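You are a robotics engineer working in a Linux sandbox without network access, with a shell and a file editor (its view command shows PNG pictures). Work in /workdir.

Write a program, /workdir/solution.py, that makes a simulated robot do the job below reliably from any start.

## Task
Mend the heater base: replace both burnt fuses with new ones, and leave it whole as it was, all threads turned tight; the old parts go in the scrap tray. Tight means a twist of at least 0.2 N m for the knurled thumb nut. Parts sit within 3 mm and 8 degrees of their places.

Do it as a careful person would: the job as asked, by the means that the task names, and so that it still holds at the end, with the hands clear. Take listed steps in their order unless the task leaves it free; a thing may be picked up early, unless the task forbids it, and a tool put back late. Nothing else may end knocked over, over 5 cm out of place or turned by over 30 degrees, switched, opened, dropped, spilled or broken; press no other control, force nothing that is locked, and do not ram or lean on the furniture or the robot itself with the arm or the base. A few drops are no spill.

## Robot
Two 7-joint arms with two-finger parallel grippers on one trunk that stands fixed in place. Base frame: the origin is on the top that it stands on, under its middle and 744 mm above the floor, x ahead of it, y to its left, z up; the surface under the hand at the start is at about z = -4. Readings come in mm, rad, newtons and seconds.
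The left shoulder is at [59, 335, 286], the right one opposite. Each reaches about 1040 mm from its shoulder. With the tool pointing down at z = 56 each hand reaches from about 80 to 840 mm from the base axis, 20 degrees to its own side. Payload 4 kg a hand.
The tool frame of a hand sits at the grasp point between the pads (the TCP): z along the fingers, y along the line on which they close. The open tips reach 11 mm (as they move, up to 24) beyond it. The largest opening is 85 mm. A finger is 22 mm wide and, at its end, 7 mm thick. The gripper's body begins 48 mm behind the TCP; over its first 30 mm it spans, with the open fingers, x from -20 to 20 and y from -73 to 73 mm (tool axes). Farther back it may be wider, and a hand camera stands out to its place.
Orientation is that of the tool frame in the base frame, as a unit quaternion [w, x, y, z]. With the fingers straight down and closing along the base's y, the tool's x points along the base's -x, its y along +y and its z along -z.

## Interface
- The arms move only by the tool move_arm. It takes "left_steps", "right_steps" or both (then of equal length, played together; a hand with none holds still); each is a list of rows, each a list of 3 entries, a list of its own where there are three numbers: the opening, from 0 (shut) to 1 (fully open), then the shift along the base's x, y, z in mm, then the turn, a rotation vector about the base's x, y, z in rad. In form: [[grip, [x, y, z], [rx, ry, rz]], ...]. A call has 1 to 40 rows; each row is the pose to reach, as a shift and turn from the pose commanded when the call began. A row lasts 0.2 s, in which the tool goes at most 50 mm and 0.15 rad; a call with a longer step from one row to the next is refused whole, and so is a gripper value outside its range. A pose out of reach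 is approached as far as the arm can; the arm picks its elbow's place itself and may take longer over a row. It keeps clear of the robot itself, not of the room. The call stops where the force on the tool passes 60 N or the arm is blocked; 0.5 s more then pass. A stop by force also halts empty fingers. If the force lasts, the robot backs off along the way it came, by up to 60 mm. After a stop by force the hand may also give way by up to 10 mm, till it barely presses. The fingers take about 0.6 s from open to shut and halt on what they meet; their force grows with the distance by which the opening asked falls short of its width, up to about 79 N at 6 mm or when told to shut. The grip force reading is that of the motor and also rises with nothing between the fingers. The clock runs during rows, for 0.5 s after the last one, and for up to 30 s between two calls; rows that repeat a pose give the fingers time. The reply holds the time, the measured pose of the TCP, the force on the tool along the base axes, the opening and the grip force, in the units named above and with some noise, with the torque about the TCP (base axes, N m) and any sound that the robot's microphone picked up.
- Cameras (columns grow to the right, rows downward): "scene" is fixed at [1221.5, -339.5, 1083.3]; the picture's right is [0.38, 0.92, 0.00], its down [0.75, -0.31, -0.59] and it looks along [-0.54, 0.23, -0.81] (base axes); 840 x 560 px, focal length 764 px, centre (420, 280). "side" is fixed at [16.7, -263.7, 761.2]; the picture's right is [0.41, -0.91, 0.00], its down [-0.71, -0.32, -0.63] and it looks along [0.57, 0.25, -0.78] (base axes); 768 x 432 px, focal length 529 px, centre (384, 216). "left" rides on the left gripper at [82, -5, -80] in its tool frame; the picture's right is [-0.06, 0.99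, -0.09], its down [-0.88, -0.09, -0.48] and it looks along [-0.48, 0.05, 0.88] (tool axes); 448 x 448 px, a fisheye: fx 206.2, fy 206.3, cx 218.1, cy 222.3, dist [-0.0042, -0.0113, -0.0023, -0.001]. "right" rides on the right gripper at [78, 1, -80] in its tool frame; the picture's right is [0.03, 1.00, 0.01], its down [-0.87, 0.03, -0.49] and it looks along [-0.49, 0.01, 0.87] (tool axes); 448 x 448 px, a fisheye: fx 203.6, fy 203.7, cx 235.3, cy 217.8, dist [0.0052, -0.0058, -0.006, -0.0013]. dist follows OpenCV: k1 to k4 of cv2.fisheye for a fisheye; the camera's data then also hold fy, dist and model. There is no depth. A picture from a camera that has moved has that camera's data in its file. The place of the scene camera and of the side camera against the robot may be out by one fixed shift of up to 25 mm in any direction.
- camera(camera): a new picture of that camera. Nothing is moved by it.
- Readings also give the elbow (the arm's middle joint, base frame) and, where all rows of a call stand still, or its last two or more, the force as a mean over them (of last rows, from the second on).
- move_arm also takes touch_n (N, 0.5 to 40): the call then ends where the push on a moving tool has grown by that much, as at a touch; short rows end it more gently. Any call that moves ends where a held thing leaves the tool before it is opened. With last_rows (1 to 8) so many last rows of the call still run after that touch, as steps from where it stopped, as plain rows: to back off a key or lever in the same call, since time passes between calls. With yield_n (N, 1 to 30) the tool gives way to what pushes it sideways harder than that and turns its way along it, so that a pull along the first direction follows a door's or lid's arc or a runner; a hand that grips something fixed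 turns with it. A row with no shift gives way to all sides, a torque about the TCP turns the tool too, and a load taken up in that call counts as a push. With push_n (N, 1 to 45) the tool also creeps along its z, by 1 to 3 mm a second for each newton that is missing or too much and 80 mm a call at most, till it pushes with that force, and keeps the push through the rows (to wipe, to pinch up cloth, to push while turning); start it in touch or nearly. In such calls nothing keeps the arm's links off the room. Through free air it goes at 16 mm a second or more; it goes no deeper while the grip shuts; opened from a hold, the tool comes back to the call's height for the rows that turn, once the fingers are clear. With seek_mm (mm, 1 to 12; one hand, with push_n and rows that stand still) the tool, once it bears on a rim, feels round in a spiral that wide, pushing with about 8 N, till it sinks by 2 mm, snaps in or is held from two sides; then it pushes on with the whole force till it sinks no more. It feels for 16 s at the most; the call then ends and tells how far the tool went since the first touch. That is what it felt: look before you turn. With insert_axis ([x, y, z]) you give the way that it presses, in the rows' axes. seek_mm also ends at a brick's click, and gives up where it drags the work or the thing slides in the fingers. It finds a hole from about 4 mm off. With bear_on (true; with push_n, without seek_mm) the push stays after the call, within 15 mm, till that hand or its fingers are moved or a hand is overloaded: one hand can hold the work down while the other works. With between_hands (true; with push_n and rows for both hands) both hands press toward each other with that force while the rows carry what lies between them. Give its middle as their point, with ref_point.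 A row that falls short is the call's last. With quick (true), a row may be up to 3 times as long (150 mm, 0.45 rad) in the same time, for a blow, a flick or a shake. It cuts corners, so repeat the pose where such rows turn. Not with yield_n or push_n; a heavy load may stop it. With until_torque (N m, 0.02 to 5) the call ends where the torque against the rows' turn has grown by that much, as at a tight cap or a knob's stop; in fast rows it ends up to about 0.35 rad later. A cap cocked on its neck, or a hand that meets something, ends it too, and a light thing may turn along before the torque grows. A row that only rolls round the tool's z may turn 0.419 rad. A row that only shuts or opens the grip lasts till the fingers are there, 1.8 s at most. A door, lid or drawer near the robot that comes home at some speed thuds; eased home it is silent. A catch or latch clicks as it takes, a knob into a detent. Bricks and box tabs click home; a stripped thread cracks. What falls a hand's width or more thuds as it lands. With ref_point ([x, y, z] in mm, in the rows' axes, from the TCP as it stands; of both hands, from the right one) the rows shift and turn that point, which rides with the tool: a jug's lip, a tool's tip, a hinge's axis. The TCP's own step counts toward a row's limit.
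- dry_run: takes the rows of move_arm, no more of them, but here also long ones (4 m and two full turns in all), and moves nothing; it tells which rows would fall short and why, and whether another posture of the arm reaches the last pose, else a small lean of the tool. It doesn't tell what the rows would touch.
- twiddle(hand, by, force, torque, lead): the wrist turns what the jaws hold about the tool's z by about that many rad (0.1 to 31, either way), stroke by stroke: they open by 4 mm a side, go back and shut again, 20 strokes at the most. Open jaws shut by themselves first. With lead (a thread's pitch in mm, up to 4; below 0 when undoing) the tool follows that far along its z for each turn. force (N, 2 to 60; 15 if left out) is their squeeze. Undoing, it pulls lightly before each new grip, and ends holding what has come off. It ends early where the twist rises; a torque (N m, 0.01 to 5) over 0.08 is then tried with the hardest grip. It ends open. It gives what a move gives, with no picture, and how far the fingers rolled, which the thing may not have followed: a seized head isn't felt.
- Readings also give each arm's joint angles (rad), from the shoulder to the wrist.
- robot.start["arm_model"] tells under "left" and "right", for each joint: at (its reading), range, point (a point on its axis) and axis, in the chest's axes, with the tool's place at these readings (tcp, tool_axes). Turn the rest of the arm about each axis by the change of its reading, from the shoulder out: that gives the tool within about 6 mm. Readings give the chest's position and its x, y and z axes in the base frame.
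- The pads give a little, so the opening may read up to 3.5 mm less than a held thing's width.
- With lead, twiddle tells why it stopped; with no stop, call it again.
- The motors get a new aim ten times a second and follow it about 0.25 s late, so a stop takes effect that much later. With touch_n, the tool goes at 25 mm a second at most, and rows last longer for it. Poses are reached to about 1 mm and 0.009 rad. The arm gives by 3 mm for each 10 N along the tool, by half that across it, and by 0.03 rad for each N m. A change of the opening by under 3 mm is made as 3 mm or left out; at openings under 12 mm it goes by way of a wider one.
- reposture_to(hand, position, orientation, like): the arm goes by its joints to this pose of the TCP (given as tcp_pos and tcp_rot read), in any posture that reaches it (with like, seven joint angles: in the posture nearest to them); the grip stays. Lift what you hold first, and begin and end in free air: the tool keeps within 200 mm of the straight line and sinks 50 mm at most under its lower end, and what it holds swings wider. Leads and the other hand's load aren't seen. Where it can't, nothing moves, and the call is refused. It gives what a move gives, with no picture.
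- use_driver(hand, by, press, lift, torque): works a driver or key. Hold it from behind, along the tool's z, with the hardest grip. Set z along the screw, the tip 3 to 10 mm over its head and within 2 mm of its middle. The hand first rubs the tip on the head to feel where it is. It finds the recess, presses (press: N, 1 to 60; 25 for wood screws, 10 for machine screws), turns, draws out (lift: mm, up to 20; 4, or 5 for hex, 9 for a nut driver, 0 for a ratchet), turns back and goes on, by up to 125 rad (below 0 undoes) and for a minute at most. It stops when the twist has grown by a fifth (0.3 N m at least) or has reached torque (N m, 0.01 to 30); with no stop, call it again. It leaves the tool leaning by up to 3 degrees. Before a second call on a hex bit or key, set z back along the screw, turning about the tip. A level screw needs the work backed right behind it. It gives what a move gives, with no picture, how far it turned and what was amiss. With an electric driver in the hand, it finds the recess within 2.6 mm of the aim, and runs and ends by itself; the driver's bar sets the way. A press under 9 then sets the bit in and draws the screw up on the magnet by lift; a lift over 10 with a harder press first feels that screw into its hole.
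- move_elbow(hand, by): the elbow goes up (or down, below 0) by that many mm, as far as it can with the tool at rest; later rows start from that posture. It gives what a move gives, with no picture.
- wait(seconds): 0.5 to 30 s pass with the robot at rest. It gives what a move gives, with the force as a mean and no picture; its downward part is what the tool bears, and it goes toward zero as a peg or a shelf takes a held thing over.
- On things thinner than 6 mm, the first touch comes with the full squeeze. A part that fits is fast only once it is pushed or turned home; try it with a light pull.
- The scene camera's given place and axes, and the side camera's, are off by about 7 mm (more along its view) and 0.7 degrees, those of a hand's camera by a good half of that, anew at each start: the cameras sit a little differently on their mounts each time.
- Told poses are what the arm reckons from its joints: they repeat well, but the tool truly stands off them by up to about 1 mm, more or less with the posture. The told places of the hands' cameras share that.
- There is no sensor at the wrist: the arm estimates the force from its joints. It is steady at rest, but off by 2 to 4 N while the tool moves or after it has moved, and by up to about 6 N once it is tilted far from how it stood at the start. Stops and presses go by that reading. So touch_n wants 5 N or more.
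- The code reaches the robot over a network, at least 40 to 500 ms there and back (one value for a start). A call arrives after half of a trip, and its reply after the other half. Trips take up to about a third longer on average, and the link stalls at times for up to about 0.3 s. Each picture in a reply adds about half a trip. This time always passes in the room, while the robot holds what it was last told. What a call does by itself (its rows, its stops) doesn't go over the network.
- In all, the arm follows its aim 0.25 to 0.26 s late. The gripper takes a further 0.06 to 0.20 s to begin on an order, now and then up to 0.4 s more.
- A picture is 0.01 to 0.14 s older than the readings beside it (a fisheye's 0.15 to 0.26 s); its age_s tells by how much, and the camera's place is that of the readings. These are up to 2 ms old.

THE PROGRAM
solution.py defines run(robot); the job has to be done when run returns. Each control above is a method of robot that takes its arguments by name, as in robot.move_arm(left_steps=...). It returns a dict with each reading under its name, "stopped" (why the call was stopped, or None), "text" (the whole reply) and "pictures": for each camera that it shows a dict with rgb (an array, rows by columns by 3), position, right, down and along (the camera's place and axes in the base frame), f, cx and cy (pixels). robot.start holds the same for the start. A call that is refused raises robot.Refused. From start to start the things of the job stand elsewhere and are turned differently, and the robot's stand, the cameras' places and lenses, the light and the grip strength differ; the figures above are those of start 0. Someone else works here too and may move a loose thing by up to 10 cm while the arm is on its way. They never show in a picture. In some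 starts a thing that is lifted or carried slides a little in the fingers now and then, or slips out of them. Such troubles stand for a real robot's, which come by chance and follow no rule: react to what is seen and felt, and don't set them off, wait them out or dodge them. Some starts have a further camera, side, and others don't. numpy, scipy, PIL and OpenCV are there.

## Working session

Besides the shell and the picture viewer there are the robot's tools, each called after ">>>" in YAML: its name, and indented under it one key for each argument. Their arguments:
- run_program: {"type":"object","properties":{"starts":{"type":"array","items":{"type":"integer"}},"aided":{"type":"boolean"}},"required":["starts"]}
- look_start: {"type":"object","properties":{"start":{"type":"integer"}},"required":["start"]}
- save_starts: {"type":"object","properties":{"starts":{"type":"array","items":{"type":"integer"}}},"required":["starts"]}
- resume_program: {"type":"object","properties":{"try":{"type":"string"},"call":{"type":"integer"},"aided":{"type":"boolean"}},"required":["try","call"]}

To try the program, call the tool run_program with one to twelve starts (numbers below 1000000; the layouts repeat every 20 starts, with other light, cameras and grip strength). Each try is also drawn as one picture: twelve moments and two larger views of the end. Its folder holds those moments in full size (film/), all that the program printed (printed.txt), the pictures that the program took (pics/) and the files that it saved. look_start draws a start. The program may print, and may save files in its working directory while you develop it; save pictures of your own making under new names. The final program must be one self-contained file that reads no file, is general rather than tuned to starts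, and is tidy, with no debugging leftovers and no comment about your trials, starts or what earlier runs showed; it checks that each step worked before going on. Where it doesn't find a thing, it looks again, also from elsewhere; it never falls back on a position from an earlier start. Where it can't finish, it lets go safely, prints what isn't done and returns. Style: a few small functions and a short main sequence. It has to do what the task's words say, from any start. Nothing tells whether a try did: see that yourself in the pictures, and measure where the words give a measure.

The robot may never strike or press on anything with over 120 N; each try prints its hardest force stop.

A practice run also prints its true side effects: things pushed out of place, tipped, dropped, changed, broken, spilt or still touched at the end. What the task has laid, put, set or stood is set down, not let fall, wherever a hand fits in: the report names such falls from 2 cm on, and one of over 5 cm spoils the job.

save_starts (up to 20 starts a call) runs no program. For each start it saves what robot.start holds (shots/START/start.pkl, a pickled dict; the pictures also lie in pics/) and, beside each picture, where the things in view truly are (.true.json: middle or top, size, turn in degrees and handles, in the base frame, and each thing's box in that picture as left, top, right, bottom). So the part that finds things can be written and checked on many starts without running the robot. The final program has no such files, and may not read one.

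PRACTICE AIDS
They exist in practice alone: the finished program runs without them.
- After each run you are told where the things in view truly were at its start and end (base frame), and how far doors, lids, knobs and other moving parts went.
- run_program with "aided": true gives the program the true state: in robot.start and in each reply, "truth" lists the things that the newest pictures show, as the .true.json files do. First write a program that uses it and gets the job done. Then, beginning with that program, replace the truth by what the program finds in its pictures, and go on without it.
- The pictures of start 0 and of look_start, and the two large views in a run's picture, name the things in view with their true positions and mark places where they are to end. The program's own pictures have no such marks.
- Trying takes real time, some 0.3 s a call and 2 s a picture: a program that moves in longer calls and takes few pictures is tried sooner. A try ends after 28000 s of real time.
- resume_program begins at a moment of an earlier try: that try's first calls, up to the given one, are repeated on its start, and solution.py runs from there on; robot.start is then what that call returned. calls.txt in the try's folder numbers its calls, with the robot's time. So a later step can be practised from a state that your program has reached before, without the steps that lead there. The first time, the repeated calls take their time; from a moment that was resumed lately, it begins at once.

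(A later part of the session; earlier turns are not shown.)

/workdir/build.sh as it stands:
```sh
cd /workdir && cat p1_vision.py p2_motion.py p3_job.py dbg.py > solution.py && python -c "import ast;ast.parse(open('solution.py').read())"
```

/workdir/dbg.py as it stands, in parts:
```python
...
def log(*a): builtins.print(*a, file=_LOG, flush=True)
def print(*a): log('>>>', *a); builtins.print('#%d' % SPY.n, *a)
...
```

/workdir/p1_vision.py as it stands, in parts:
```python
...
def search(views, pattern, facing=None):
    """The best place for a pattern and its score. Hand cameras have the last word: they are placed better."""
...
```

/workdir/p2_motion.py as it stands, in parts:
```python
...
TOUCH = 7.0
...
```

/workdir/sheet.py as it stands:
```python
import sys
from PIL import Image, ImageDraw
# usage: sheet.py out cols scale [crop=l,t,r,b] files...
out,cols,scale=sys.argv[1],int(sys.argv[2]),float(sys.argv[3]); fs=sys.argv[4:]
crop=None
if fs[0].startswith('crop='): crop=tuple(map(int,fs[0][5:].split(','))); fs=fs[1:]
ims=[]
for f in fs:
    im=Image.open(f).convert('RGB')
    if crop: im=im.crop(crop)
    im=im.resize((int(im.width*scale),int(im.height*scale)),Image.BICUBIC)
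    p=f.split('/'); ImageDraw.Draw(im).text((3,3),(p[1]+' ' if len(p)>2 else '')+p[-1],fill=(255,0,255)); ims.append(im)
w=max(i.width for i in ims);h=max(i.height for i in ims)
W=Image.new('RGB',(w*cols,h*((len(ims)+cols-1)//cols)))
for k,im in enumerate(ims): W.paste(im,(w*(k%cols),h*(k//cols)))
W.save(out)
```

```bash
cd /workdir; wc -l p?_*.py; cat > short.py <<'E'
import sys,re
for l in open(sys.argv[1]):
    l=l.rstrip()
    l=re.sub(r'call<|follow<shift<|<genexpr><|reposture<|look<','',l)
    l=re.sub(r'stopped in row \d+ \(\w+ hand\): ','',l).replace(', ',' ')
    m=re.match(r'#(\d+)',l)
    if m: n=int(m.group(1))
    if len(sys.argv)>2:
        if int(sys.argv[2])<=n<=int(sys.argv[3]): print(l[:330])
    elif not m or not re.search(r'(\] |\]|TOUCH| pic .*)$',l): print(('' if m else '%d '%n)+l[:330])
E
python short.py runs/010_start16/log.txt; python short.py runs/010_start16/log.txt 26 66;  python short.py runs/010_start16/log.txt 213 240
```

```text
  332 p1_vision.py
  252 p2_motion.py
  343 p3_job.py
  927 total
8 <[434.93  37.21   0.  ] 187.5 0.973> <[201.07 -80.16   0.  ] 171.6 1.032> <[ 490.11 -119.24    0.  ] 189.0 1.035>
29 <[431.96  39.06  -5.5 ] 187.2 0.966> [  3.67   2.64 -15.17   0.    -0.01  -0.  ] <[ 488.67 -121.06    0.  ] 189.7 1.042> ERR [-0.04  1.06] 0 tilt 0
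32 heater [0.59 0.21 0.  ] 0.006806043361912373 0.6353792369661043
#36 l unscrew t142 [432.0 39.8 77.0] F [0.6 -0.6 -0.7] Mz 0.15 w 38.5 0.2 q3,7 [0.935 -2.953] fingers rolled: -13.107 | strokes: 6
#37 l unscrew t213 [431.8 39.1 80.7] F [0.6 0.3 -2.7] Mz -0.06 w 38.7 0.1 q3,7 [0.941 -2.988] fingers rolled: -12.566 | strokes: 5
#38 l unscrew t265 [431.7 39.6 87.7] F [-1.2 0.6 -1.6] Mz -0.04 w 24.9 95.5 q3,7 [1.04 -2.951] fingers rolled: -9.425 | strokes: 4 | stopped: it has come off its thread and is still held
52 heater [-0.28 -0.52  0.  ] -0.005784417403465358 0.6213547844253694
71 heater [-0.   -0.44  0.  ] 0.0016896066930387477 0.6330693180541512
82 tray <[200.26 -79.55   0.  ] 168.3 0.986> 0.9119872 ERR [2.26 1.45] -3 tilt 0
92 heater [0.05 0.82 0.  ] 0.0012850306828569025 0.6233962476126278
102 tray <[197.99 -82.77   0.  ] 172.0 0.994> 0.7201074 ERR [-0.01 -1.77] 1 tilt 0
114 close new fuse <[723.23  23.25  -5.5 ] 152.1 0.966> 0.5471698113207547 ERR [0.23 0.25] -1 tilt 0
118 again new fuse <[723.23  23.84  -5.5 ] 151.1 0.966> 0.6415094339622641 ERR [0.23 0.84] -2 tilt 0
135 close new fuse <[664.88 108.14  -5.5 ] -29.3 0.966> 0.8113207547169812 ERR [0.88 0.14] 1 tilt 0
138 again new fuse <[664.19 108.95  -5.5 ] -30.8 0.966> 0.8490566037735849 ERR [0.19 0.95] -1 tilt 0
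148 heater [ 0.21 -0.7   0.  ] -0.0021077239043889584 0.6459431524547804
151 fit new fuse [ 0.1  -0.02  0.59]
159 close new fuse <[787.98  52.38  -5.5 ] 178.1 0.966> 0.5283018867924528 ERR [-2.02  2.38] -1 tilt 0
162 again new fuse <[791.6   51.22  -5.5 ] 178.5 0.966> 0.5471698113207547 ERR [1.6  1.22] -1 tilt 0
179 close new fuse <[656.88  84.2   -5.5 ] 177.2 0.966> 0.8113207547169812 ERR [1.88 1.2 ] -2 tilt 0
182 again new fuse <[655.42  84.25  -5.5 ] 179.0 0.966> 0.7735849056603774 ERR [0.42 1.25] -0 tilt 0
192 heater [0.17 0.72 0.  ] -0.002177248890963046 0.632150320188743
195 fit new fuse [-0.21 -0.13  0.49]
201 close clamp bar <[494.84 213.8   -5.5 ] -142.9 0.966> 0.8767123287671232 ERR [-1.16  1.8 ] 0 tilt 0
204 again clamp bar <[494.69 214.38  -5.5 ] -143.0 0.966> 0.863013698630137 ERR [-1.31  2.38] 0 tilt 0
214 heater [-0.77 -0.47  0.  ] 0.0008128239723128594 0.5545979786833306
217 fit clamp bar [ 0.56 -0.57  0.4 ]
222 close thumb nut <[392.31 194.92  -5.5 ] 3.8 0.966> 0.5576923076923077 ERR [ 0.31 -0.08] -84 tilt 0
225 again thumb nut <[391.49 195.58  -5.5 ] -9.3 0.966> 0.8269230769230769 ERR [-0.51  0.58] 83 tilt 0
234 heater [0.82 1.17 0.  ] 0.004068148190210064 0.6673724036294666
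237 fit thumb nut [-0.55 -0.32  5.51]
237 STATE {'heater': ([431.305507339006 38.21618668407756 -5.5] 3.271960993217201 0.9659410755567396) 'side': 'left' 'mount': [3.6686774242081954 2.638889775084331 -15.170324138385844 0.0008808587914691245 -0.006839266139541572 -0.003992891481146441]}
#26 l <genexpr> t58 [399.6 196.3 58.1] F [0.3 -2.3 0.7] Mz 0.17 w 24.9 0.1 q3,7 [-0.002 0.016]
#27 l <genexpr> t59 [399.7 195.8 47.8] F [1.8 -2.1 -1.2] Mz -0.01 w 24.9 0.0 q3,7 [-0.002 0.014]
#28 l <genexpr> t62 [400.3 195.8 18.3] F [0.0 -3.0 -0.1] Mz 0.14 w 24.9 0.1 q3,7 [-0.002 0.014] TOUCH
#29 l measure t64 [400.4 195.8 94.5] F [0.1 -0.3 -0.5] Mz 0.13 w 24.9 0.1 q3,7 [-0.005 0.012]
<[431.96  39.06  -5.5 ] 187.2 0.966> [  3.67   2.64 -15.17   0.    -0.01  -0.  ] <[ 488.67 -121.06    0.  ] 189.7 1.042> ERR [-0.04  1.06] 0 tilt 0
#30 l stay<grip<unscrew t66 [400.4 195.7 93.5] F [0.0 0.2 -0.2] Mz 0.12 w 39.6 0.0 q3,7 [-0.005 0.012]
#31 l travel<approach t67 [431.5 38.7 126.9] F [1.0 -1.3 -0.1] Mz 0.18 w 39.6 0.0 q3,7 [-0.003 -0.005]
#32 pic left hover_over_seat<unscrew
heater [0.59 0.21 0.  ] 0.006806043361912373 0.6353792369661043
#33 l <genexpr> t69 [431.9 39.4 102.7] F [0.9 -0.6 0.1] Mz 0.17 w 39.6 0.1 q3,7 [-0.005 -0.005]
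#34 l <genexpr> t71 [431.4 38.6 92.2] F [0.6 -1.9 -2.2] Mz 0.14 w 39.6 0.2 q3,7 [-0.009 -0.003]
#35 l <genexpr> t73 [431.5 39.3 73.7] F [1.1 -0.3 -1.4] Mz 0.11 w 39.6 0.1 q3,7 [-0.007 -0.007]
#36 l unscrew t142 [432.0 39.8 77.0] F [0.6 -0.6 -0.7] Mz 0.15 w 38.5 0.2 q3,7 [0.935 -2.953] fingers rolled: -13.107 | strokes: 6
#37 l unscrew t213 [431.8 39.1 80.7] F [0.6 0.3 -2.7] Mz -0.06 w 38.7 0.1 q3,7 [0.941 -2.988] fingers rolled: -12.566 | strokes: 5
#38 l unscrew t265 [431.7 39.6 87.7] F [-1.2 0.6 -1.6] Mz -0.04 w 24.9 95.5 q3,7 [1.04 -2.951] fingers rolled: -9.425 | strokes: 4 | stopped: it has come off its thread and is still held
#39 l unscrew t266 [431.6 39.4 103.2] F [1.7 1.0 -2.5] Mz -0.05 w 24.9 96.4 q3,7 [1.061 -2.971]
#40 l unscrew t267 [431.4 39.8 133.2] F [0.7 -1.9 -0.4] Mz 0.14 w 24.9 95.4 q3,7 [1.168 -2.964]
#41 pic scene fixed_views<free_spot<set_aside
#42 pic side fixed_views<free_spot<set_aside
#43 l travel<approach t272 [321.6 61.2 149.8] F [1.1 0.8 -1.9] Mz -0.06 w 24.9 95.7 q3,7 [0.007 -2.117]
#44 l travel<approach t275 [391.9 196.0 76.1] F [0.5 -1.5 -1.6] Mz -0.01 w 24.9 95.7 q3,7 [0.016 -1.276]
#45 l <genexpr> t277 [392.4 196.1 37.7] F [1.9 -0.3 -1.1] Mz 0.09 w 24.9 95.8 q3,7 [0.009 -1.258]
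#46 l <genexpr> t279 [392.4 196.1 27.2] F [-1.0 0.1 -1.7] Mz 0.11 w 24.9 95.8 q3,7 [0.005 -1.25]
#47 l <genexpr> t280 [392.6 196.2 26.3] F [-1.8 0.9 -1.2] Mz 0.08 w 24.9 95.6 q3,7 [0.007 -1.25] TOUCH
#48 l stay<grip<release t281 [392.6 196.1 26.3] F [-1.6 0.8 -1.6] Mz 0.08 w 35.6 0.2 q3,7 [0.007 -1.25]
#49 l release t283 [391.7 196.0 82.2] F [1.1 0.6 -2.4] Mz -0.07 w 35.6 0.2 q3,7 [0.017 -1.251]
#50 l stay<grip<take t284 [391.7 195.9 81.9] F [1.1 0.6 -2.4] Mz -0.06 w 39.6 0.1 q3,7 [0.017 -1.251]
#51 l travel<approach t291 [430.9 39.3 115.3] F [-0.1 0.1 -1.8] Mz -0.05 w 39.6 0.1 q3,7 [-0.026 0.752]
#52 pic left hover_over_seat<take
heater [-0.28 -0.52  0.  ] -0.005784417403465358 0.6213547844253694
#53 l stay<grip<grasp t292 [431.0 39.2 115.5] F [-0.1 0.0 -1.7] Mz -0.05 w 35.6 0.1 q3,7 [-0.026 0.752]
#54 l <genexpr> t294 [431.8 39.1 83.8] F [-0.4 0.4 -1.1] Mz 0.08 w 35.6 0.1 q3,7 [-0.03 0.756]
#55 l <genexpr> t295 [431.6 38.7 73.4] F [-1.9 0.8 0.9] Mz 0.05 w 35.6 0.3 q3,7 [-0.038 0.77]
#56 l <genexpr> t297 [431.3 40.1 60.4] F [1.9 -1.1 -0.3] Mz 0.16 w 35.6 0.1 q3,7 [-0.03 0.754]
#57 l stay<grip<grasp t299 [431.4 39.5 60.7] F [1.8 -3.9 -0.2] Mz 0.13 w 24.4 55.2 q3,7 [-0.033 0.757]
#58 l grasp t300 [431.9 40.1 89.2] F [0.3 0.1 -1.5] Mz -0.12 w 24.4 55.3 q3,7 [-0.038 0.757]
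#59 l grasp t302 [432.0 39.3 116.4] F [-0.3 -0.4 0.0] Mz -0.25 w 24.4 55.5 q3,7 [-0.04 0.752]
#60 pic scene fixed_views<free_spot<set_aside
#61 pic side fixed_views<free_spot<set_aside
#62 l travel<approach t304 [473.6 122.9 95.1] F [-0.4 -0.5 -2.1] Mz 0.06 w 24.4 55.1 q3,7 [-0.038 0.696]
#63 l travel<approach t306 [496.3 211.0 76.3] F [1.7 -1.2 0.6] Mz 0.0 w 24.4 55.7 q3,7 [0.021 0.674]
#64 l <genexpr> t309 [495.3 213.2 37.1] F [2.9 -0.1 -1.6] Mz 0.19 w 24.4 55.9 q3,7 [0.014 0.684]
#65 l <genexpr> t310 [495.8 212.3 26.6] F [-0.2 -1.5 0.1] Mz 0.12 w 24.4 55.5 q3,7 [0.021 0.67]
#66 l <genexpr> t312 [497.3 211.3 20.5] F [1.0 -2.5 -0.6] Mz 0.06 w 24.4 54.9 q3,7 [0.012 0.677] TOUCH
#213 l travel<approach t532 [431.2 38.0 115.6] F [1.5 1.0 -1.5] Mz 0.09 w 24.4 55.4 q3,7 [-0.026 0.754]
#214 pic left hover_over_seat<fit
heater [-0.77 -0.47  0.  ] 0.0008128239723128594 0.5545979786833306
#215 l <genexpr> t534 [431.8 40.2 97.6] F [0.4 -2.7 -1.6] Mz 0.03 w 24.4 55.8 q3,7 [-0.037 0.773]
#216 l <genexpr> t535 [432.1 39.6 88.5] F [-0.3 -1.1 0.0] Mz 0.05 w 24.4 56.1 q3,7 [-0.031 0.759]
#217 l <genexpr> t539 [431.3 40.1 60.7] F [3.4 -0.6 1.3] Mz 0.01 w 24.4 55.7 q3,7 [-0.03 0.75] TOUCH
fit clamp bar [ 0.56 -0.57  0.4 ]
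#218 l stay<grip<release t540 [431.3 40.1 60.6] F [3.4 -0.8 0.5] Mz 0.02 w 35.6 0.1 q3,7 [-0.03 0.75]
#219 l release t542 [431.7 39.8 116.1] F [-1.0 -0.6 -1.1] Mz -0.06 w 35.6 0.0 q3,7 [-0.04 0.75]
#220 pic left look
#221 l travel<approach t544 [391.8 196.4 114.4] F [1.4 -3.4 -1.3] Mz -0.03 w 35.6 0.1 q3,7 [-0.019 0.653]
#222 pic left close_locate<take
close thumb nut <[392.31 194.92  -5.5 ] 3.8 0.966> 0.5576923076923077 ERR [ 0.31 -0.08] -84 tilt 0
#223 l stay<grip<take_loose t546 [392.0 196.0 114.2] F [1.7 -3.6 -1.6] Mz -0.02 w 40.5 0.0 q3,7 [-0.017 0.653]
#224 l travel<approach t548 [392.6 195.0 76.1] F [1.9 -1.5 0.1] Mz 0.07 w 40.5 0.2 q3,7 [-0.026 1.091]
#225 pic left take_loose<take
again thumb nut <[391.49 195.58  -5.5 ] -9.3 0.966> 0.8269230769230769 ERR [-0.51  0.58] 83 tilt 0
#226 l stay<grip<grasp t549 [392.5 195.0 76.2] F [2.0 -1.7 0.1] Mz 0.07 w 37.6 0.1 q3,7 [-0.026 1.091]
#227 l <genexpr> t551 [391.4 195.5 46.9] F [0.4 -2.6 -0.8] Mz -0.02 w 37.6 0.1 q3,7 [-0.03 1.093]
#228 l <genexpr> t552 [391.7 195.4 37.6] F [-0.8 -0.3 -0.5] Mz -0.06 w 37.6 0.0 q3,7 [-0.031 1.096]
#229 l <genexpr> t554 [390.8 196.2 21.3] F [0.6 -2.2 -1.5] Mz 0.13 w 37.6 0.1 q3,7 [-0.021 1.08]
#230 l stay<grip<grasp t555 [390.8 196.1 21.5] F [0.1 -2.0 1.0] Mz 0.13 w 25.3 37.2 q3,7 [-0.021 1.08]
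#231 l grasp t557 [391.3 195.3 40.5] F [0.4 -0.9 -3.8] Mz -0.04 w 25.3 37.6 q3,7 [-0.026 1.079]
#232 l grasp t558 [391.5 195.8 76.1] F [0.4 -2.7 -2.0] Mz 0.06 w 25.3 37.4 q3,7 [-0.038 1.082]
#233 l travel<approach t562 [431.5 39.7 128.1] F [-0.8 0.4 -1.8] Mz 0.12 w 25.3 37.6 q3,7 [0.016 0.017]
#234 pic left hover_over_seat<fit
heater [0.82 1.17 0.  ] 0.004068148190210064 0.6673724036294666
#235 l <genexpr> t564 [430.9 38.4 101.3] F [-1.9 -1.4 -1.1] Mz 0.12 w 25.3 37.9 q3,7 [0.016 0.007]
#236 l <genexpr> t565 [430.5 39.0 91.6] F [0.9 -1.3 -2.0] Mz 0.06 w 25.3 37.8 q3,7 [0.012 0.01]
#237 l <genexpr> t568 [431.3 39.0 78.2] F [1.4 -1.0 0.4] Mz 0.01 w 25.3 37.4 q3,7 [0.016 0.007] TOUCH
fit thumb nut [-0.55 -0.32  5.51]
STATE {'heater': ([431.305507339006 38.21618668407756 -5.5] 3.271960993217201 0.9659410755567396) 'side': 'left' 'mount': [3.6686774242081954 2.638889775084331 -15.170324138385844 0.0008808587914691245 -0.006839266139541572 -0.003992891481146441]}
```

```bash
cd /workdir && python short.py runs/010_start4/log.txt; python short.py runs/010_start7/log.txt
```

```text
8 <[287.06  81.03   0.  ] 221.0 0.927> <[146.26 -54.8    0.  ] 48.2 0.986> <[456.8    7.28   0.  ] 214.4 1.027>
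29 <[289.55  80.16  -6.2 ] 220.8 0.944> [-3.16 -0.23 -3.96  0.    0.    0.  ] <[449.84  -4.54   0.  ] 217.0 1.052> ERR [-0.45  0.16] -0 tilt 0
32 heater [ 0.04 -0.02  0.  ] 0.0014844527628126158 0.5358043981481482
#36 r unscrew t148 [289.6 80.4 75.1] F [-0.7 -1.3 -0.9] Mz 0.06 w 38.4 0.0 q3,7 [-1.066 2.896] fingers rolled: -16.232 | strokes: 6
#37 r unscrew t219 [289.4 80.8 77.2] F [-1.2 -1.5 0.0] Mz 0.04 w 38.4 0.0 q3,7 [-1.073 2.869] fingers rolled: -12.566 | strokes: 5
#38 r unscrew t254 [290.7 80.2 82.8] F [-1.5 -0.5 -2.3] Mz 0.01 w 25.6 55.7 q3,7 [-1.082 2.883] fingers rolled: -6.283 | strokes: 3 | stopped: it has come off its thread and is still held
52 heater [-0.49 -0.08  0.  ] 0.0005542189262595087 0.6762094907407409
71 heater [-0.47  0.74  0.  ] -0.0020811433002361213 0.6612152777777779
81 tray <[145.52 -53.42   0.  ] 53.2 0.944> 0.88518274 ERR [-0.48  0.58] 5 tilt 0
91 heater [-0.13 -0.3   0.  ] -0.001918024624843806 0.6860185185185186
101 tray <[144.15 -52.84   0.  ] 47.3 0.984> 0.9190475 ERR [-1.85  1.16] -1 tilt 0
115 close new fuse <[494.23 105.95  -6.2 ] -183.8 0.944> 0.6037735849056604 ERR [ 0.23 -0.05] 0 tilt 0
118 again new fuse <[493.76 105.76  -6.2 ] -183.7 0.944> 0.8113207547169812 ERR [-0.24 -0.24] 0 tilt 0
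128 heater [-0.21  0.23  0.  ] 0.0008723120143128149 0.6436952861952862
131 fit new fuse [0.02 0.27 0.2 ]
137 close new fuse <[526.56 295.07  -6.2 ] 174.7 0.944> 0.6226415094339622 ERR [0.56 0.07] -12 tilt 0
140 again new fuse <[526.85 295.46  -6.2 ] 183.9 0.944> 0.6415094339622641 ERR [0.85 0.46] -3 tilt 0
8 <[419.89  42.9    0.  ] 192.7 1.002> <[176.89 -59.96   0.  ] 198.4 1.040> <[ 448.42 -114.67    0.  ] 192.4 1.037>
30 <[416.91  41.54  -5.3 ] 192.6 1.006> [-0.38  2.94 -2.15 -0.   -0.01 -0.  ] <[ 448.6  -117.19    0.  ] 192.8 1.030> ERR [-1.09  0.54] -0 tilt 0
33 heater [-0.36  0.03  0.  ] 0.005388132872832685 0.6954940346938497
#37 l unscrew t159 [417.0 42.2 77.6] F [0.6 2.6 -0.4] Mz -0.13 w 40.9 0.0 q3,7 [0.946 -2.957] fingers rolled: -16.232 | strokes: 6
#38 l unscrew t228 [417.5 41.9 80.5] F [1.6 1.3 -0.7] Mz -0.12 w 40.9 0.0 q3,7 [0.942 -2.962] fingers rolled: -12.566 | strokes: 5
#39 l unscrew t279 [416.1 40.5 79.9] F [1.4 1.6 -0.4] Mz 0.11 w 40.9 0.1 q3,7 [0.264 -0.874] fingers rolled: -3.351 | strokes: 5 | stopped: it turns too hard or the strokes slip at about 0.93 N m
#40 l unscrew t328 [416.5 39.5 84.8] F [1.8 1.3 -0.9] Mz -0.17 w 26.0 48.4 q3,7 [0.435 -1.491] fingers rolled: -3.822 | strokes: 6 | stopped: it has come off its thread and is still held
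54 heater [0.33 0.1  0.  ] 0.0024168902485670607 0.6701673031460266
75 heater [ 0.13 -0.12  0.  ] -0.0009525968119383776 0.6807064094298138
85 tray <[173.63 -66.5    0.  ] 196.4 1.005> 0.92287177 ERR [ 0.63 -5.5 ] -1 tilt 0
96 heater [-0.47 -0.02  0.  ] -0.0010781074931576207 0.668805485294847
106 tray <[173.54 -62.05   0.  ] 17.9 0.970> 0.7430774 ERR [ 0.54 -1.05] 1 tilt 0
116 close new fuse <[452.79 -69.1   -5.3 ] -173.6 1.006> 0.4444444444444444 ERR [0.79 0.9 ] -1 tilt 0
120 close new fuse <[604.65 158.83  -5.3 ] -83.4 1.006> 0.6296296296296297 ERR [0.65 0.83] -3 tilt 0
123 again new fuse <[604.93 158.6   -5.3 ] -79.9 1.006> 0.7777777777777778 ERR [0.93 0.6 ] 0 tilt 0
133 heater [0.34 0.06 0.  ] 0.0026910413799070554 0.6649204814098431
136 fit new fuse [-0.79  0.6   0.22]
141 close new fuse <[452.46 -69.28  -5.3 ] -174.4 1.006> 0.4444444444444444 ERR [0.46 0.72] -1 tilt 0
```

```bash
cd /workdir
cat > e6.py <<'E'

def run(robot):
    for k in range(5):
        r = robot.twiddle(hand='left', by=31, force=20, lead=1, torque=0.35)
        robot.camera(camera='left'); log([t for t in SPY.truth if 'nut' in t['name']])
        if r['stopped']: break
    r = robot.twiddle(hand='left', by=3, force=20, lead=1, torque=0.35)
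    robot.move_arm(left_steps=[[0,[0,0,0],[0,0,0]]]*3)
    r = robot.move_arm(left_steps=[[0,[0,0,0],[0,0,-0.01*k]] for k in range(1,31)], until_torque=0.4)
    robot.wait(seconds=1)
    robot.move_arm(left_steps=[[.5,[0,0,0],[0,0,0]]]*3)
    robot.move_arm(left_steps=[[.5,[0,0,20*k],[0,0,0]] for k in range(1,4)])
    robot.camera(camera='left'); log([t for t in SPY.truth if 'nut' in t['name']])
E
cat p1_vision.py e6.py dbg.py > solution.py
```

```text
(no output)
```

>>> resume_program:
  try: "010_start16"
  call: 237
  aided: true

```text
start 16: the program ran to its end; ended at 753 s after 13 calls; force stops 0; side effects: none; picture: runs/011_start16/film.png
truly, at the start (base frame, mm): clamp bar middle [432.0, 38.0, 41.0], turned -173.0 degrees; new fuse middle [790.0, 50.0, 4.0], turned -1.0 degrees; new fuse middle [723.0, 23.0, 4.0], turned 153.0 degrees; knurled thumb nut middle [432.0, 38.0, 54.0], turned -173.0 degrees; burnt fuse middle [429.0, 62.0, 35.0], turned -173.0 degrees; scrap tray top [198.0, -81.0, -1.0], turned 171.0 degrees; leaflet middle [512.0, -220.0, 136.0], turned -171.0 degrees; coffee maker heater base middle [466.0, 43.0, 34.0], turned -173.0 degrees; scrap tray middle [198.0, -81.0, 10.0], turned 171.0 degrees
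truly, at the end (base frame, mm): clamp bar middle [432.0, 39.0, 41.0], turned -173.0 degrees; new fuse middle [435.0, 15.0, 35.0], turned 7.0 degrees; new fuse middle [429.0, 62.0, 35.0], turned 7.0 degrees; knurled thumb nut middle [432.0, 39.0, 54.0], turned 162.0 degrees; burnt fuse middle [205.0, -57.0, 8.0], turned 180.0 degrees; burnt fuse middle [194.0, -108.0, 8.0], turned 180.0 degrees; scrap tray top [198.0, -81.0, -1.0], turned 171.0 degrees; coffee maker heater base middle [466.0, 43.0, 34.0], turned -173.0 degrees; leaflet middle [512.0, -220.0, 136.0], turned -171.0 degrees; scrap tray middle [198.0, -81.0, 10.0], turned 171.0 degrees
```

```bash
cd /workdir; python short.py runs/011_start16/log.txt 0 99; cat runs/011_start16/printed.txt; python sheet.py tmp/a.png 4 1 runs/010_start7/pics/116*.png runs/010_start16/pics/{102,148,162,214,225,234}*.png $(ls runs/011_start16/pics/*left.png | tail -1)
```

```text
#1 l  t631 [432.3 39.1 74.5] F [1.0 -0.7 -0.8] Mz 0.0 w 37.6 0.1 q3,7 [-1.025 2.936] fingers rolled: 16.232 | strokes: 6
#2 pic left
[{'name': 'knurled thumb nut' 'centre': [432.0 39.0 56.0] 'size': [26.0 25.0 15.0] 'yaw': 111.0 'tilt': 0 'foot_top_z': [49.0 64.0]}]
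#3 l  t691 [431.5 40.6 71.7] F [1.0 -2.1 -2.3] Mz 0.04 w 37.6 0.2 q3,7 [-1.033 2.92] fingers rolled: 12.566 | strokes: 5
#4 pic left
[{'name': 'knurled thumb nut' 'centre': [432.0 39.0 55.0] 'size': [26.0 25.0 15.0] 'yaw': 111.0 'tilt': 0 'foot_top_z': [47.0 62.0]}]
#5 l  t730 [431.8 38.5 70.4] F [-0.9 -0.6 -1.7] Mz 0.0 w 37.2 0.1 q3,7 [-0.501 1.033] fingers rolled: 4.73 | strokes: 4 | stopped: the twist at the wrist rose to the torque asked for
#6 pic left
[{'name': 'knurled thumb nut' 'centre': [432.0 38.0 54.0] 'size': [26.0 25.0 15.0] 'yaw': 179.0 'tilt': 0 'foot_top_z': [46.0 61.0]}]
#7 l  t741 [431.7 38.1 70.6] F [-2.5 1.0 0.0] Mz 0.02 w 37.6 0.1 q3,7 [-0.522 1.093] fingers rolled: 0.035 | strokes: 2 | stopped: the twist at the wrist rose to the torque asked for
#8 l  t743 [431.6 38.2 70.7] F [-3.2 0.3 0.5] Mz 0.1 w 25.3 95.5 q3,7 [-0.522 1.093]
#9 l  t748 [431.7 38.6 70.6] F [2.0 -1.3 -1.0] Mz 0.04 w 25.3 95.8 q3,7 [-0.541 1.155] the torque grew by the amount asked; the commanded pose is now the measured one
#10 r  t750 [410.7 -143.9 350.0] F [1.3 0.5 0.5] Mz 0.06 w 85.1 0.0 q3,7 [-0.035 1.895]
#11 l  t751 [431.7 38.6 70.6] F [2.7 -1.5 -1.1] Mz 0.0 w 42.5 0.6 q3,7 [-0.541 1.152]
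#12 l  t753 [431.7 38.8 131.0] F [-0.8 0.2 -1.9] Mz -0.11 w 42.5 0.3 q3,7 [-0.6 1.206]
#13 pic left
[{'name': 'knurled thumb nut' 'centre': [432.0 39.0 54.0] 'size': [26.0 25.0 15.0] 'yaw': 162.0 'tilt': 0 'foot_top_z': [46.0 61.0]}]Traceback (most recent call last):
  File "/workdir/sheet.py", line 9, in <module>
    im=Image.open(f).convert('RGB')
       ~~~~~~~~~~^^^
    fp = builtins.open(filename, "rb")
FileNotFoundError: [Errno 2] No such file or directory: 'runs/010_start7/pics/116*.png'
```

View /workdir/tmp/a.png

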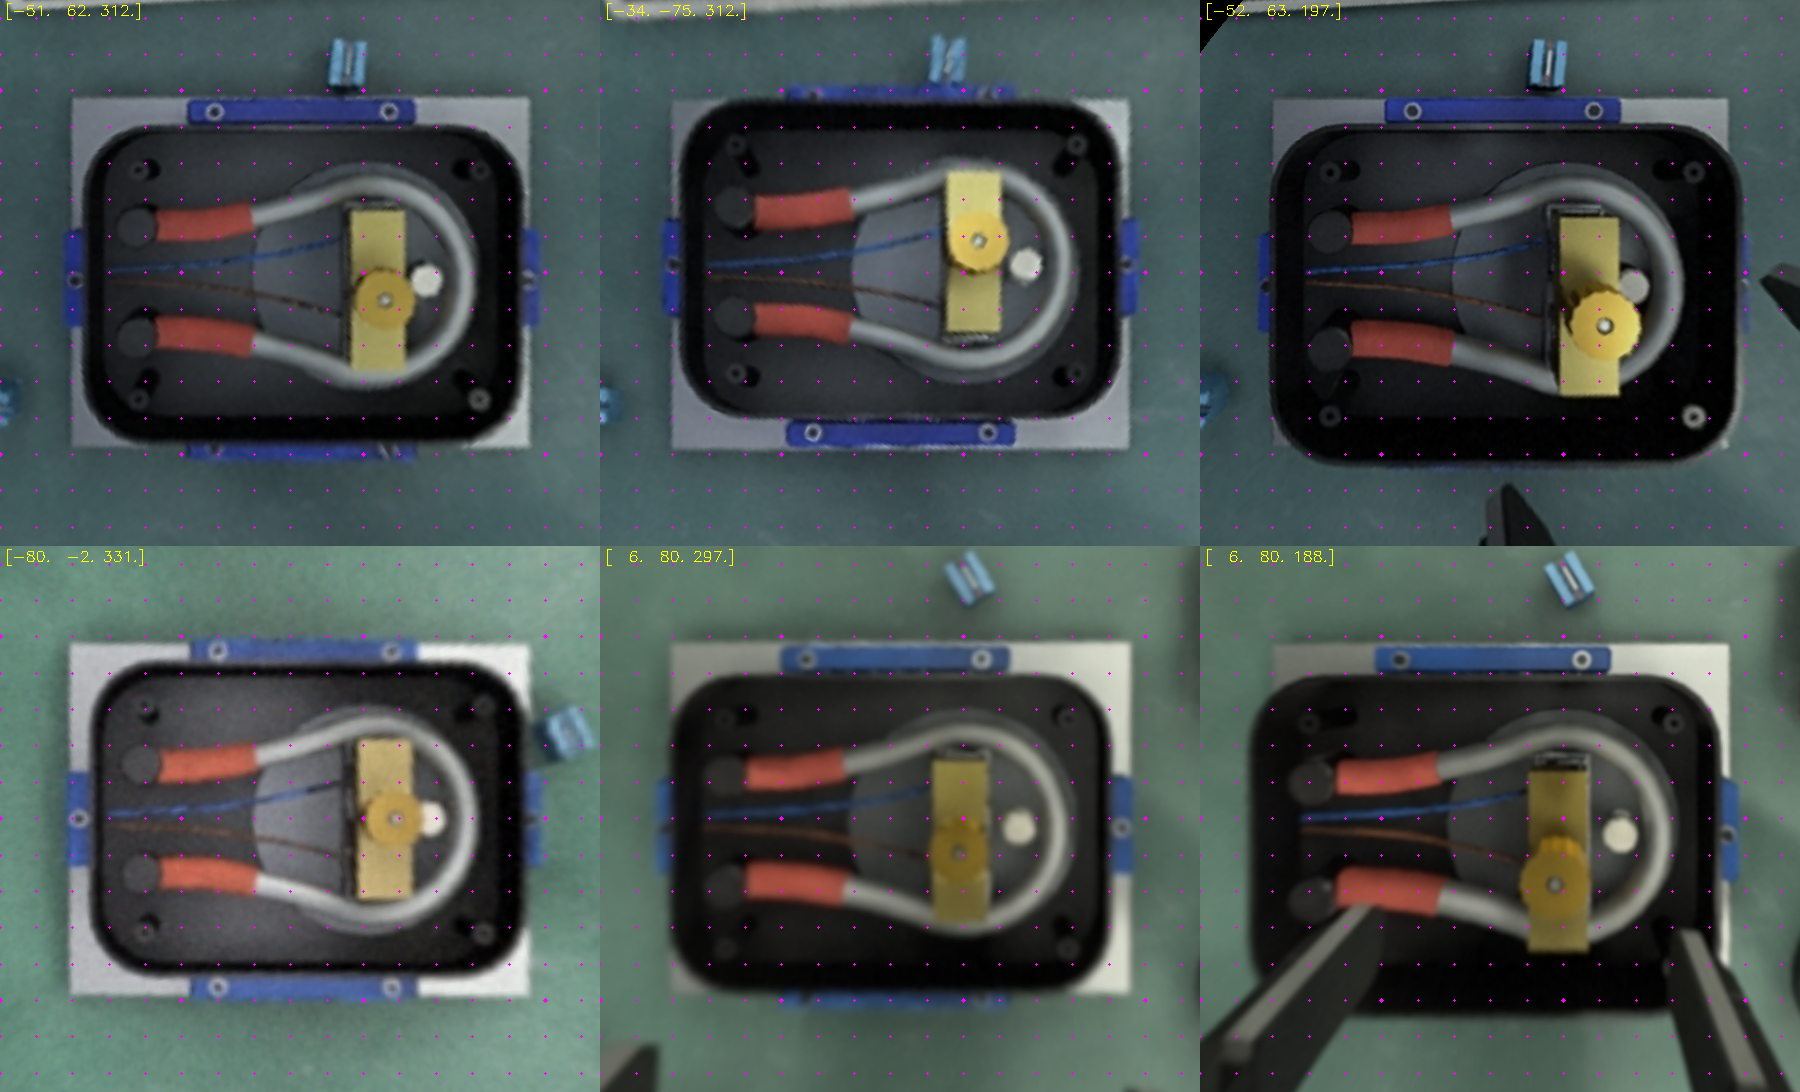

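```bash
cd /workdir && tail -15 runs/011_start16/calls.txt; ls runs/010_start7/pics | grep png | tr '\n' ' '; ls runs/010_start16/pics | grep png | tr '\n' ' '
cat > e6.py <<'E'

def run(robot):
    def nut():
        robot.camera(camera='left'); log([(t['name'][:6], t['yaw']) for t in SPY.truth if 'nut' in t['name'] or 'base' in t['name']])
    def step(g, a):
        r = robot.move_arm(left_steps=[[g,[0,0,0],[0,0,a]]]*3)
        q = r['left_tcp_rot']; log('yaw %.1f' % np.degrees(2*np.arctan2(q[2], q[1])), r['left_moment'][2])
    step(.44, 0); step(.44, -.03); step(.44, -.03)
    step(0, 0); nut()
    for k in range(16):
        step(0, -0.05)
        if k % 4 == 3: nut()
    step(.44, 0); nut()
E
cat p1_vision.py e6.py dbg.py > solution.py
```

```text
236 565.2 s move_arm
237 567.5 s move_arm
238 630.7 s twiddle
239 630.9 s camera
240 691.0 s twiddle
241 691.1 s camera
242 729.5 s twiddle
243 729.7 s camera
244 741.4 s twiddle
245 743.1 s move_arm
246 748.0 s move_arm
247 749.6 s wait
248 751.3 s move_arm
249 752.6 s move_arm
250 752.7 s camera
000_left.png 000_right.png 000_scene.png 000_side.png 005_left.png 010_right.png 015_left.png 018_left.png 021_left.png 023_left.png 026_left.png 029_left.png 030_scene.png 031_side.png 043_left.png 058_scene.png 059_side.png 070_left.png 078_scene.png 079_side.png 091_left.png 102_left.png 114_left.png 125_left.png 136_left.png 140_left.png 143_left.png 154_left.png 160_left.png 162_left.png 166_left.png 167_scene.png 168_side.png 172_left.png 176_left.png 180_left.png 185_left.png 189_left.png 192_left.png 196_left.png 199_left.png 200_scene.png 201_side.png 207_left.png 209_right.png 218_right.png 221_right.png 222_scene.png 223_side.png 000_left.png 000_right.png 000_scene.png 000_side.png 005_left.png 009_right.png 013_left.png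 016_left.png 019_left.png 021_left.png 024_left.png 027_left.png 028_scene.png 029_side.png 041_left.png 054_scene.png 055_side.png 066_left.png 075_scene.png 076_side.png 087_left.png 098_left.png 109_left.png 120_left.png 133_left.png 137_left.png 146_scene.png 147_side.png 155_left.png 158_left.png 169_left.png 176_left.png 179_left.png 181_left.png 184_left.png 193_scene.png 194_side.png 202_left.png 205_left.png 216_left.png 222_left.png 225_left.png 228_left.png 239_left.png 245_left.png 247_left.png 251_left.png 260_left.png 
```

>>> resume_program:
  try: "011_start16"
  call: 242
  aided: true

```text
start 16: the program ran to its end; ended at 758 s after 27 calls; force stops 0; side effects: the hand isn't clear of cm nut; picture: runs/012_start16/film.png
truly, at the start (base frame, mm): clamp bar middle [432.0, 38.0, 41.0], turned -173.0 degrees; new fuse middle [790.0, 50.0, 4.0], turned -1.0 degrees; new fuse middle [723.0, 23.0, 4.0], turned 153.0 degrees; knurled thumb nut middle [432.0, 38.0, 54.0], turned -173.0 degrees; burnt fuse middle [429.0, 62.0, 35.0], turned -173.0 degrees; scrap tray top [198.0, -81.0, -1.0], turned 171.0 degrees; leaflet middle [512.0, -220.0, 136.0], turned -171.0 degrees; coffee maker heater base middle [466.0, 43.0, 34.0], turned -173.0 degrees; scrap tray middle [198.0, -81.0, 10.0], turned 171.0 degrees
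truly, at the end (base frame, mm): clamp bar middle [432.0, 39.0, 41.0], turned -173.0 degrees; new fuse middle [429.0, 62.0, 35.0], turned 7.0 degrees; knurled thumb nut middle [432.0, 39.0, 54.0], turned 148.0 degrees; burnt fuse middle [205.0, -57.0, 8.0], turned 180.0 degrees; burnt fuse middle [194.0, -108.0, 8.0], turned 180.0 degrees; scrap tray top [198.0, -81.0, -1.0], turned 171.0 degrees; coffee maker heater base middle [466.0, 43.0, 34.0], turned -173.0 degrees; leaflet middle [512.0, -220.0, 136.0], turned -171.0 degrees; scrap tray middle [198.0, -81.0, 10.0], turned 171.0 degrees
```

```bash
cd /workdir; cat > pic.py <<'E'
import sys,re,glob
def pic(run,n):
    ns=[int(m.group(1)) for m in re.finditer(r'^#(\d+) pic',open(f'runs/{run}/log.txt').read(),re.M)]
    fs=sorted((f for f in glob.glob(f'runs/{run}/pics/*.png') if '/000_' not in f),key=lambda f:int(f.split('/')[-1].split('_')[0]))
    return fs[max(k for k,m in enumerate(ns) if m<=int(n))]
if __name__=='__main__': print(*[pic(sys.argv[1],n) for n in sys.argv[2:]])
E
grep -v '^#.*\] $' runs/012_start16/log.txt | grep -v pic | tr '\n' ';' | cut -c1-2500;  python sheet.py tmp/a.png 4 1 $(python pic.py 010_start7 116) $(python pic.py 010_start16 102 148 162 214 225 234) $(ls runs/011_start16/pics/*left.png | tail -1)
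```

```text
yaw 241.2 -0.01;yaw 239.7 -0.02;yaw 237.9 -0.06;yaw 237.9 -0.07;[('knurle', 179.0), ('coffee', -172.0)];yaw 235.3 0.12;yaw 232.5 0.25;yaw 229.5 0.19;yaw 227.0 0.2;[('knurle', 168.0), ('coffee', -173.0)];yaw 224.0 0.43;yaw 221.4 0.34;yaw 218.6 0.34;yaw 215.9 0.18;[('knurle', 158.0), ('coffee', -173.0)];yaw 213.0 0.39;yaw 209.5 0.46;yaw 206.9 0.47;yaw 204.2 0.4;[('knurle', 153.0), ('coffee', -173.0)];yaw 201.2 0.15;yaw 197.9 -0.06;yaw 194.9 -0.13;yaw 192.3 -0.03;[('knurle', 148.0), ('coffee', -173.0)];yaw 192.3 -0.04;[('knurle', 148.0), ('coffee', -173.0)];
```

View /workdir/tmp/a.png

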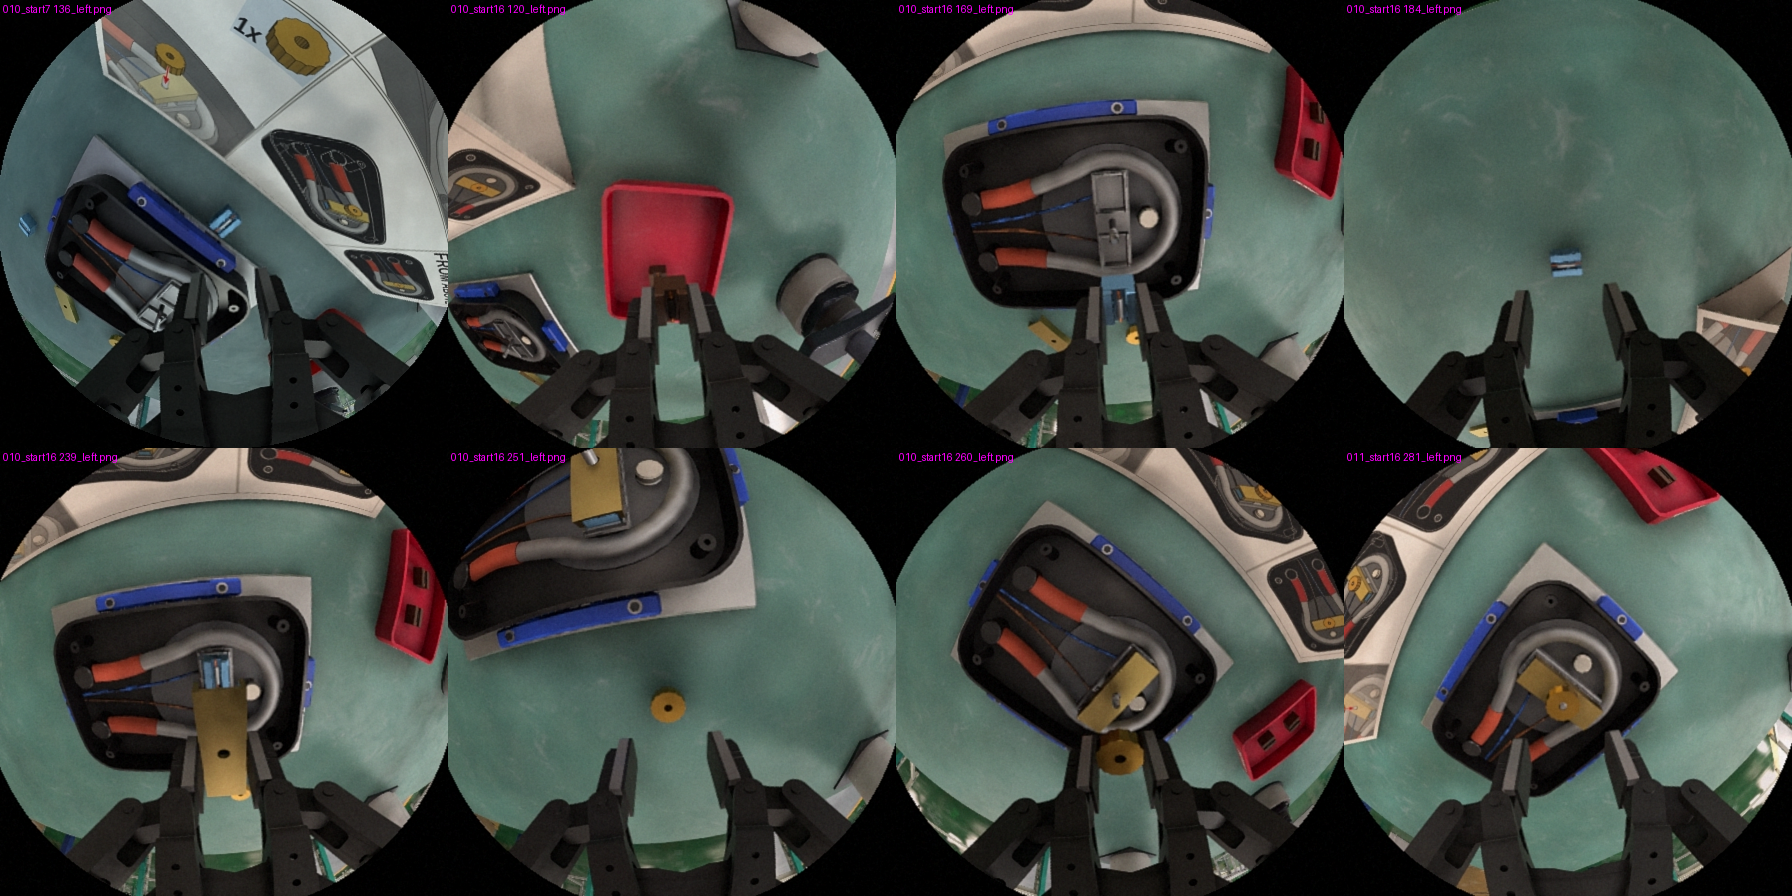

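```bash
cd /workdir && cat > e6.py <<'E'

def run(robot):
    def nut():
        robot.camera(camera='left'); return [t['yaw'] for t in SPY.truth if 'nut' in t['name']]
    def yaw(r): q = r['left_tcp_rot']; return '%.1f' % np.degrees(2*np.arctan2(q[2], q[1]))
    r = robot.move_arm(left_steps=[[0,[0,0,0],[0,0,0]]]*3); log('R shut', yaw(r), nut(), r['left_moment'])
    for T in (.1, .2, .3, .3, .4, .4, .5, .6, .8, 1.0, 1.3, 1.6):
        robot.move_arm(left_steps=[[.44,[0,0,0],[0,0,0]]]*2); r0 = robot.move_arm(left_steps=[[0,[0,0,0],[0,0,0]]]*3)
        r = robot.move_arm(left_steps=[[0,[0,0,0],[0,0,-0.015*k]] for k in range(1,31)], until_torque=T)
        log('R', T, yaw(r), nut(), r0['left_moment'][2], r['left_moment'][2], r['left_grip_width'], '%.1fs' % (r['t'] - r0['t']), (r['stopped'] or '')[:20], 'crack' in r['text'])
E
cat p1_vision.py e6.py dbg.py > solution.py
```

```text
(no output)
```

>>> resume_program:
  try: "011_start16"
  call: 242
  aided: true

```text
start 16: the program ran to its end; ended at 818 s after 50 calls; force stops 0; side effects: cm nut is still touched; picture: runs/013_start16/film.png
truly, at the start (base frame, mm): clamp bar middle [432.0, 38.0, 41.0], turned -173.0 degrees; new fuse middle [790.0, 50.0, 4.0], turned -1.0 degrees; new fuse middle [723.0, 23.0, 4.0], turned 153.0 degrees; knurled thumb nut middle [432.0, 38.0, 54.0], turned -173.0 degrees; burnt fuse middle [429.0, 62.0, 35.0], turned -173.0 degrees; scrap tray top [198.0, -81.0, -1.0], turned 171.0 degrees; leaflet middle [512.0, -220.0, 136.0], turned -171.0 degrees; coffee maker heater base middle [466.0, 43.0, 34.0], turned -173.0 degrees; scrap tray middle [198.0, -81.0, 10.0], turned 171.0 degrees
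truly, at the end (base frame, mm): clamp bar middle [432.0, 38.0, 41.0], turned -173.0 degrees; new fuse middle [429.0, 62.0, 35.0], turned 7.0 degrees; knurled thumb nut middle [432.0, 39.0, 54.0], turned 132.0 degrees; burnt fuse middle [205.0, -57.0, 8.0], turned 180.0 degrees; burnt fuse middle [194.0, -108.0, 8.0], turned 180.0 degrees; scrap tray top [198.0, -81.0, -1.0], turned 171.0 degrees; coffee maker heater base middle [466.0, 43.0, 34.0], turned -173.0 degrees; leaflet middle [512.0, -220.0, 136.0], turned -171.0 degrees; scrap tray middle [198.0, -81.0, 10.0], turned 171.0 degrees
```

```bash
cd /workdir; grep '^R' runs/013_start16/log.txt; grep -i "sound\|heard\|micro" runs/013_start16/log.txt | cut -c1-250
```

```text
R shut 241.2 [179.0] [-0.05, -0.2, -0.01]
R 0.1 241.0 [179.0] -0.01 -0.11 26.0 1.0s stopped in row 2 (le False
R 0.2 240.5 [178.0] 0.0 -0.11 26.0 1.1s stopped in row 3 (le False
R 0.3 239.6 [177.0] -0.05 -0.09 26.0 1.3s stopped in row 3 (le False
R 0.3 239.3 [177.0] -0.01 -0.05 26.0 1.1s stopped in row 3 (le False
R 0.4 238.6 [176.0] -0.05 -0.1 26.0 1.3s stopped in row 3 (le False
R 0.4 234.5 [172.0] -0.04 -0.11 26.0 3.0s stopped in row 6 (le False
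R 0.5 233.4 [171.0] -0.03 -0.06 26.0 1.4s stopped in row 4 (le False
R 0.6 230.3 [167.0] -0.04 0.02 26.0 2.6s stopped in row 6 (le False
R 0.8 207.8 [148.0] 0.1 0.13 26.0 10.1s stopped in row 29 (l False
R 1.0 182.6 [144.0] 0.04 0.16 25.3 7.9s  False
R 1.3 157.7 [134.0] -0.13 0.78 26.0 9.5s  False
R 1.6 131.5 [132.0] 0.05 0.63 24.9 7.0s  False
```

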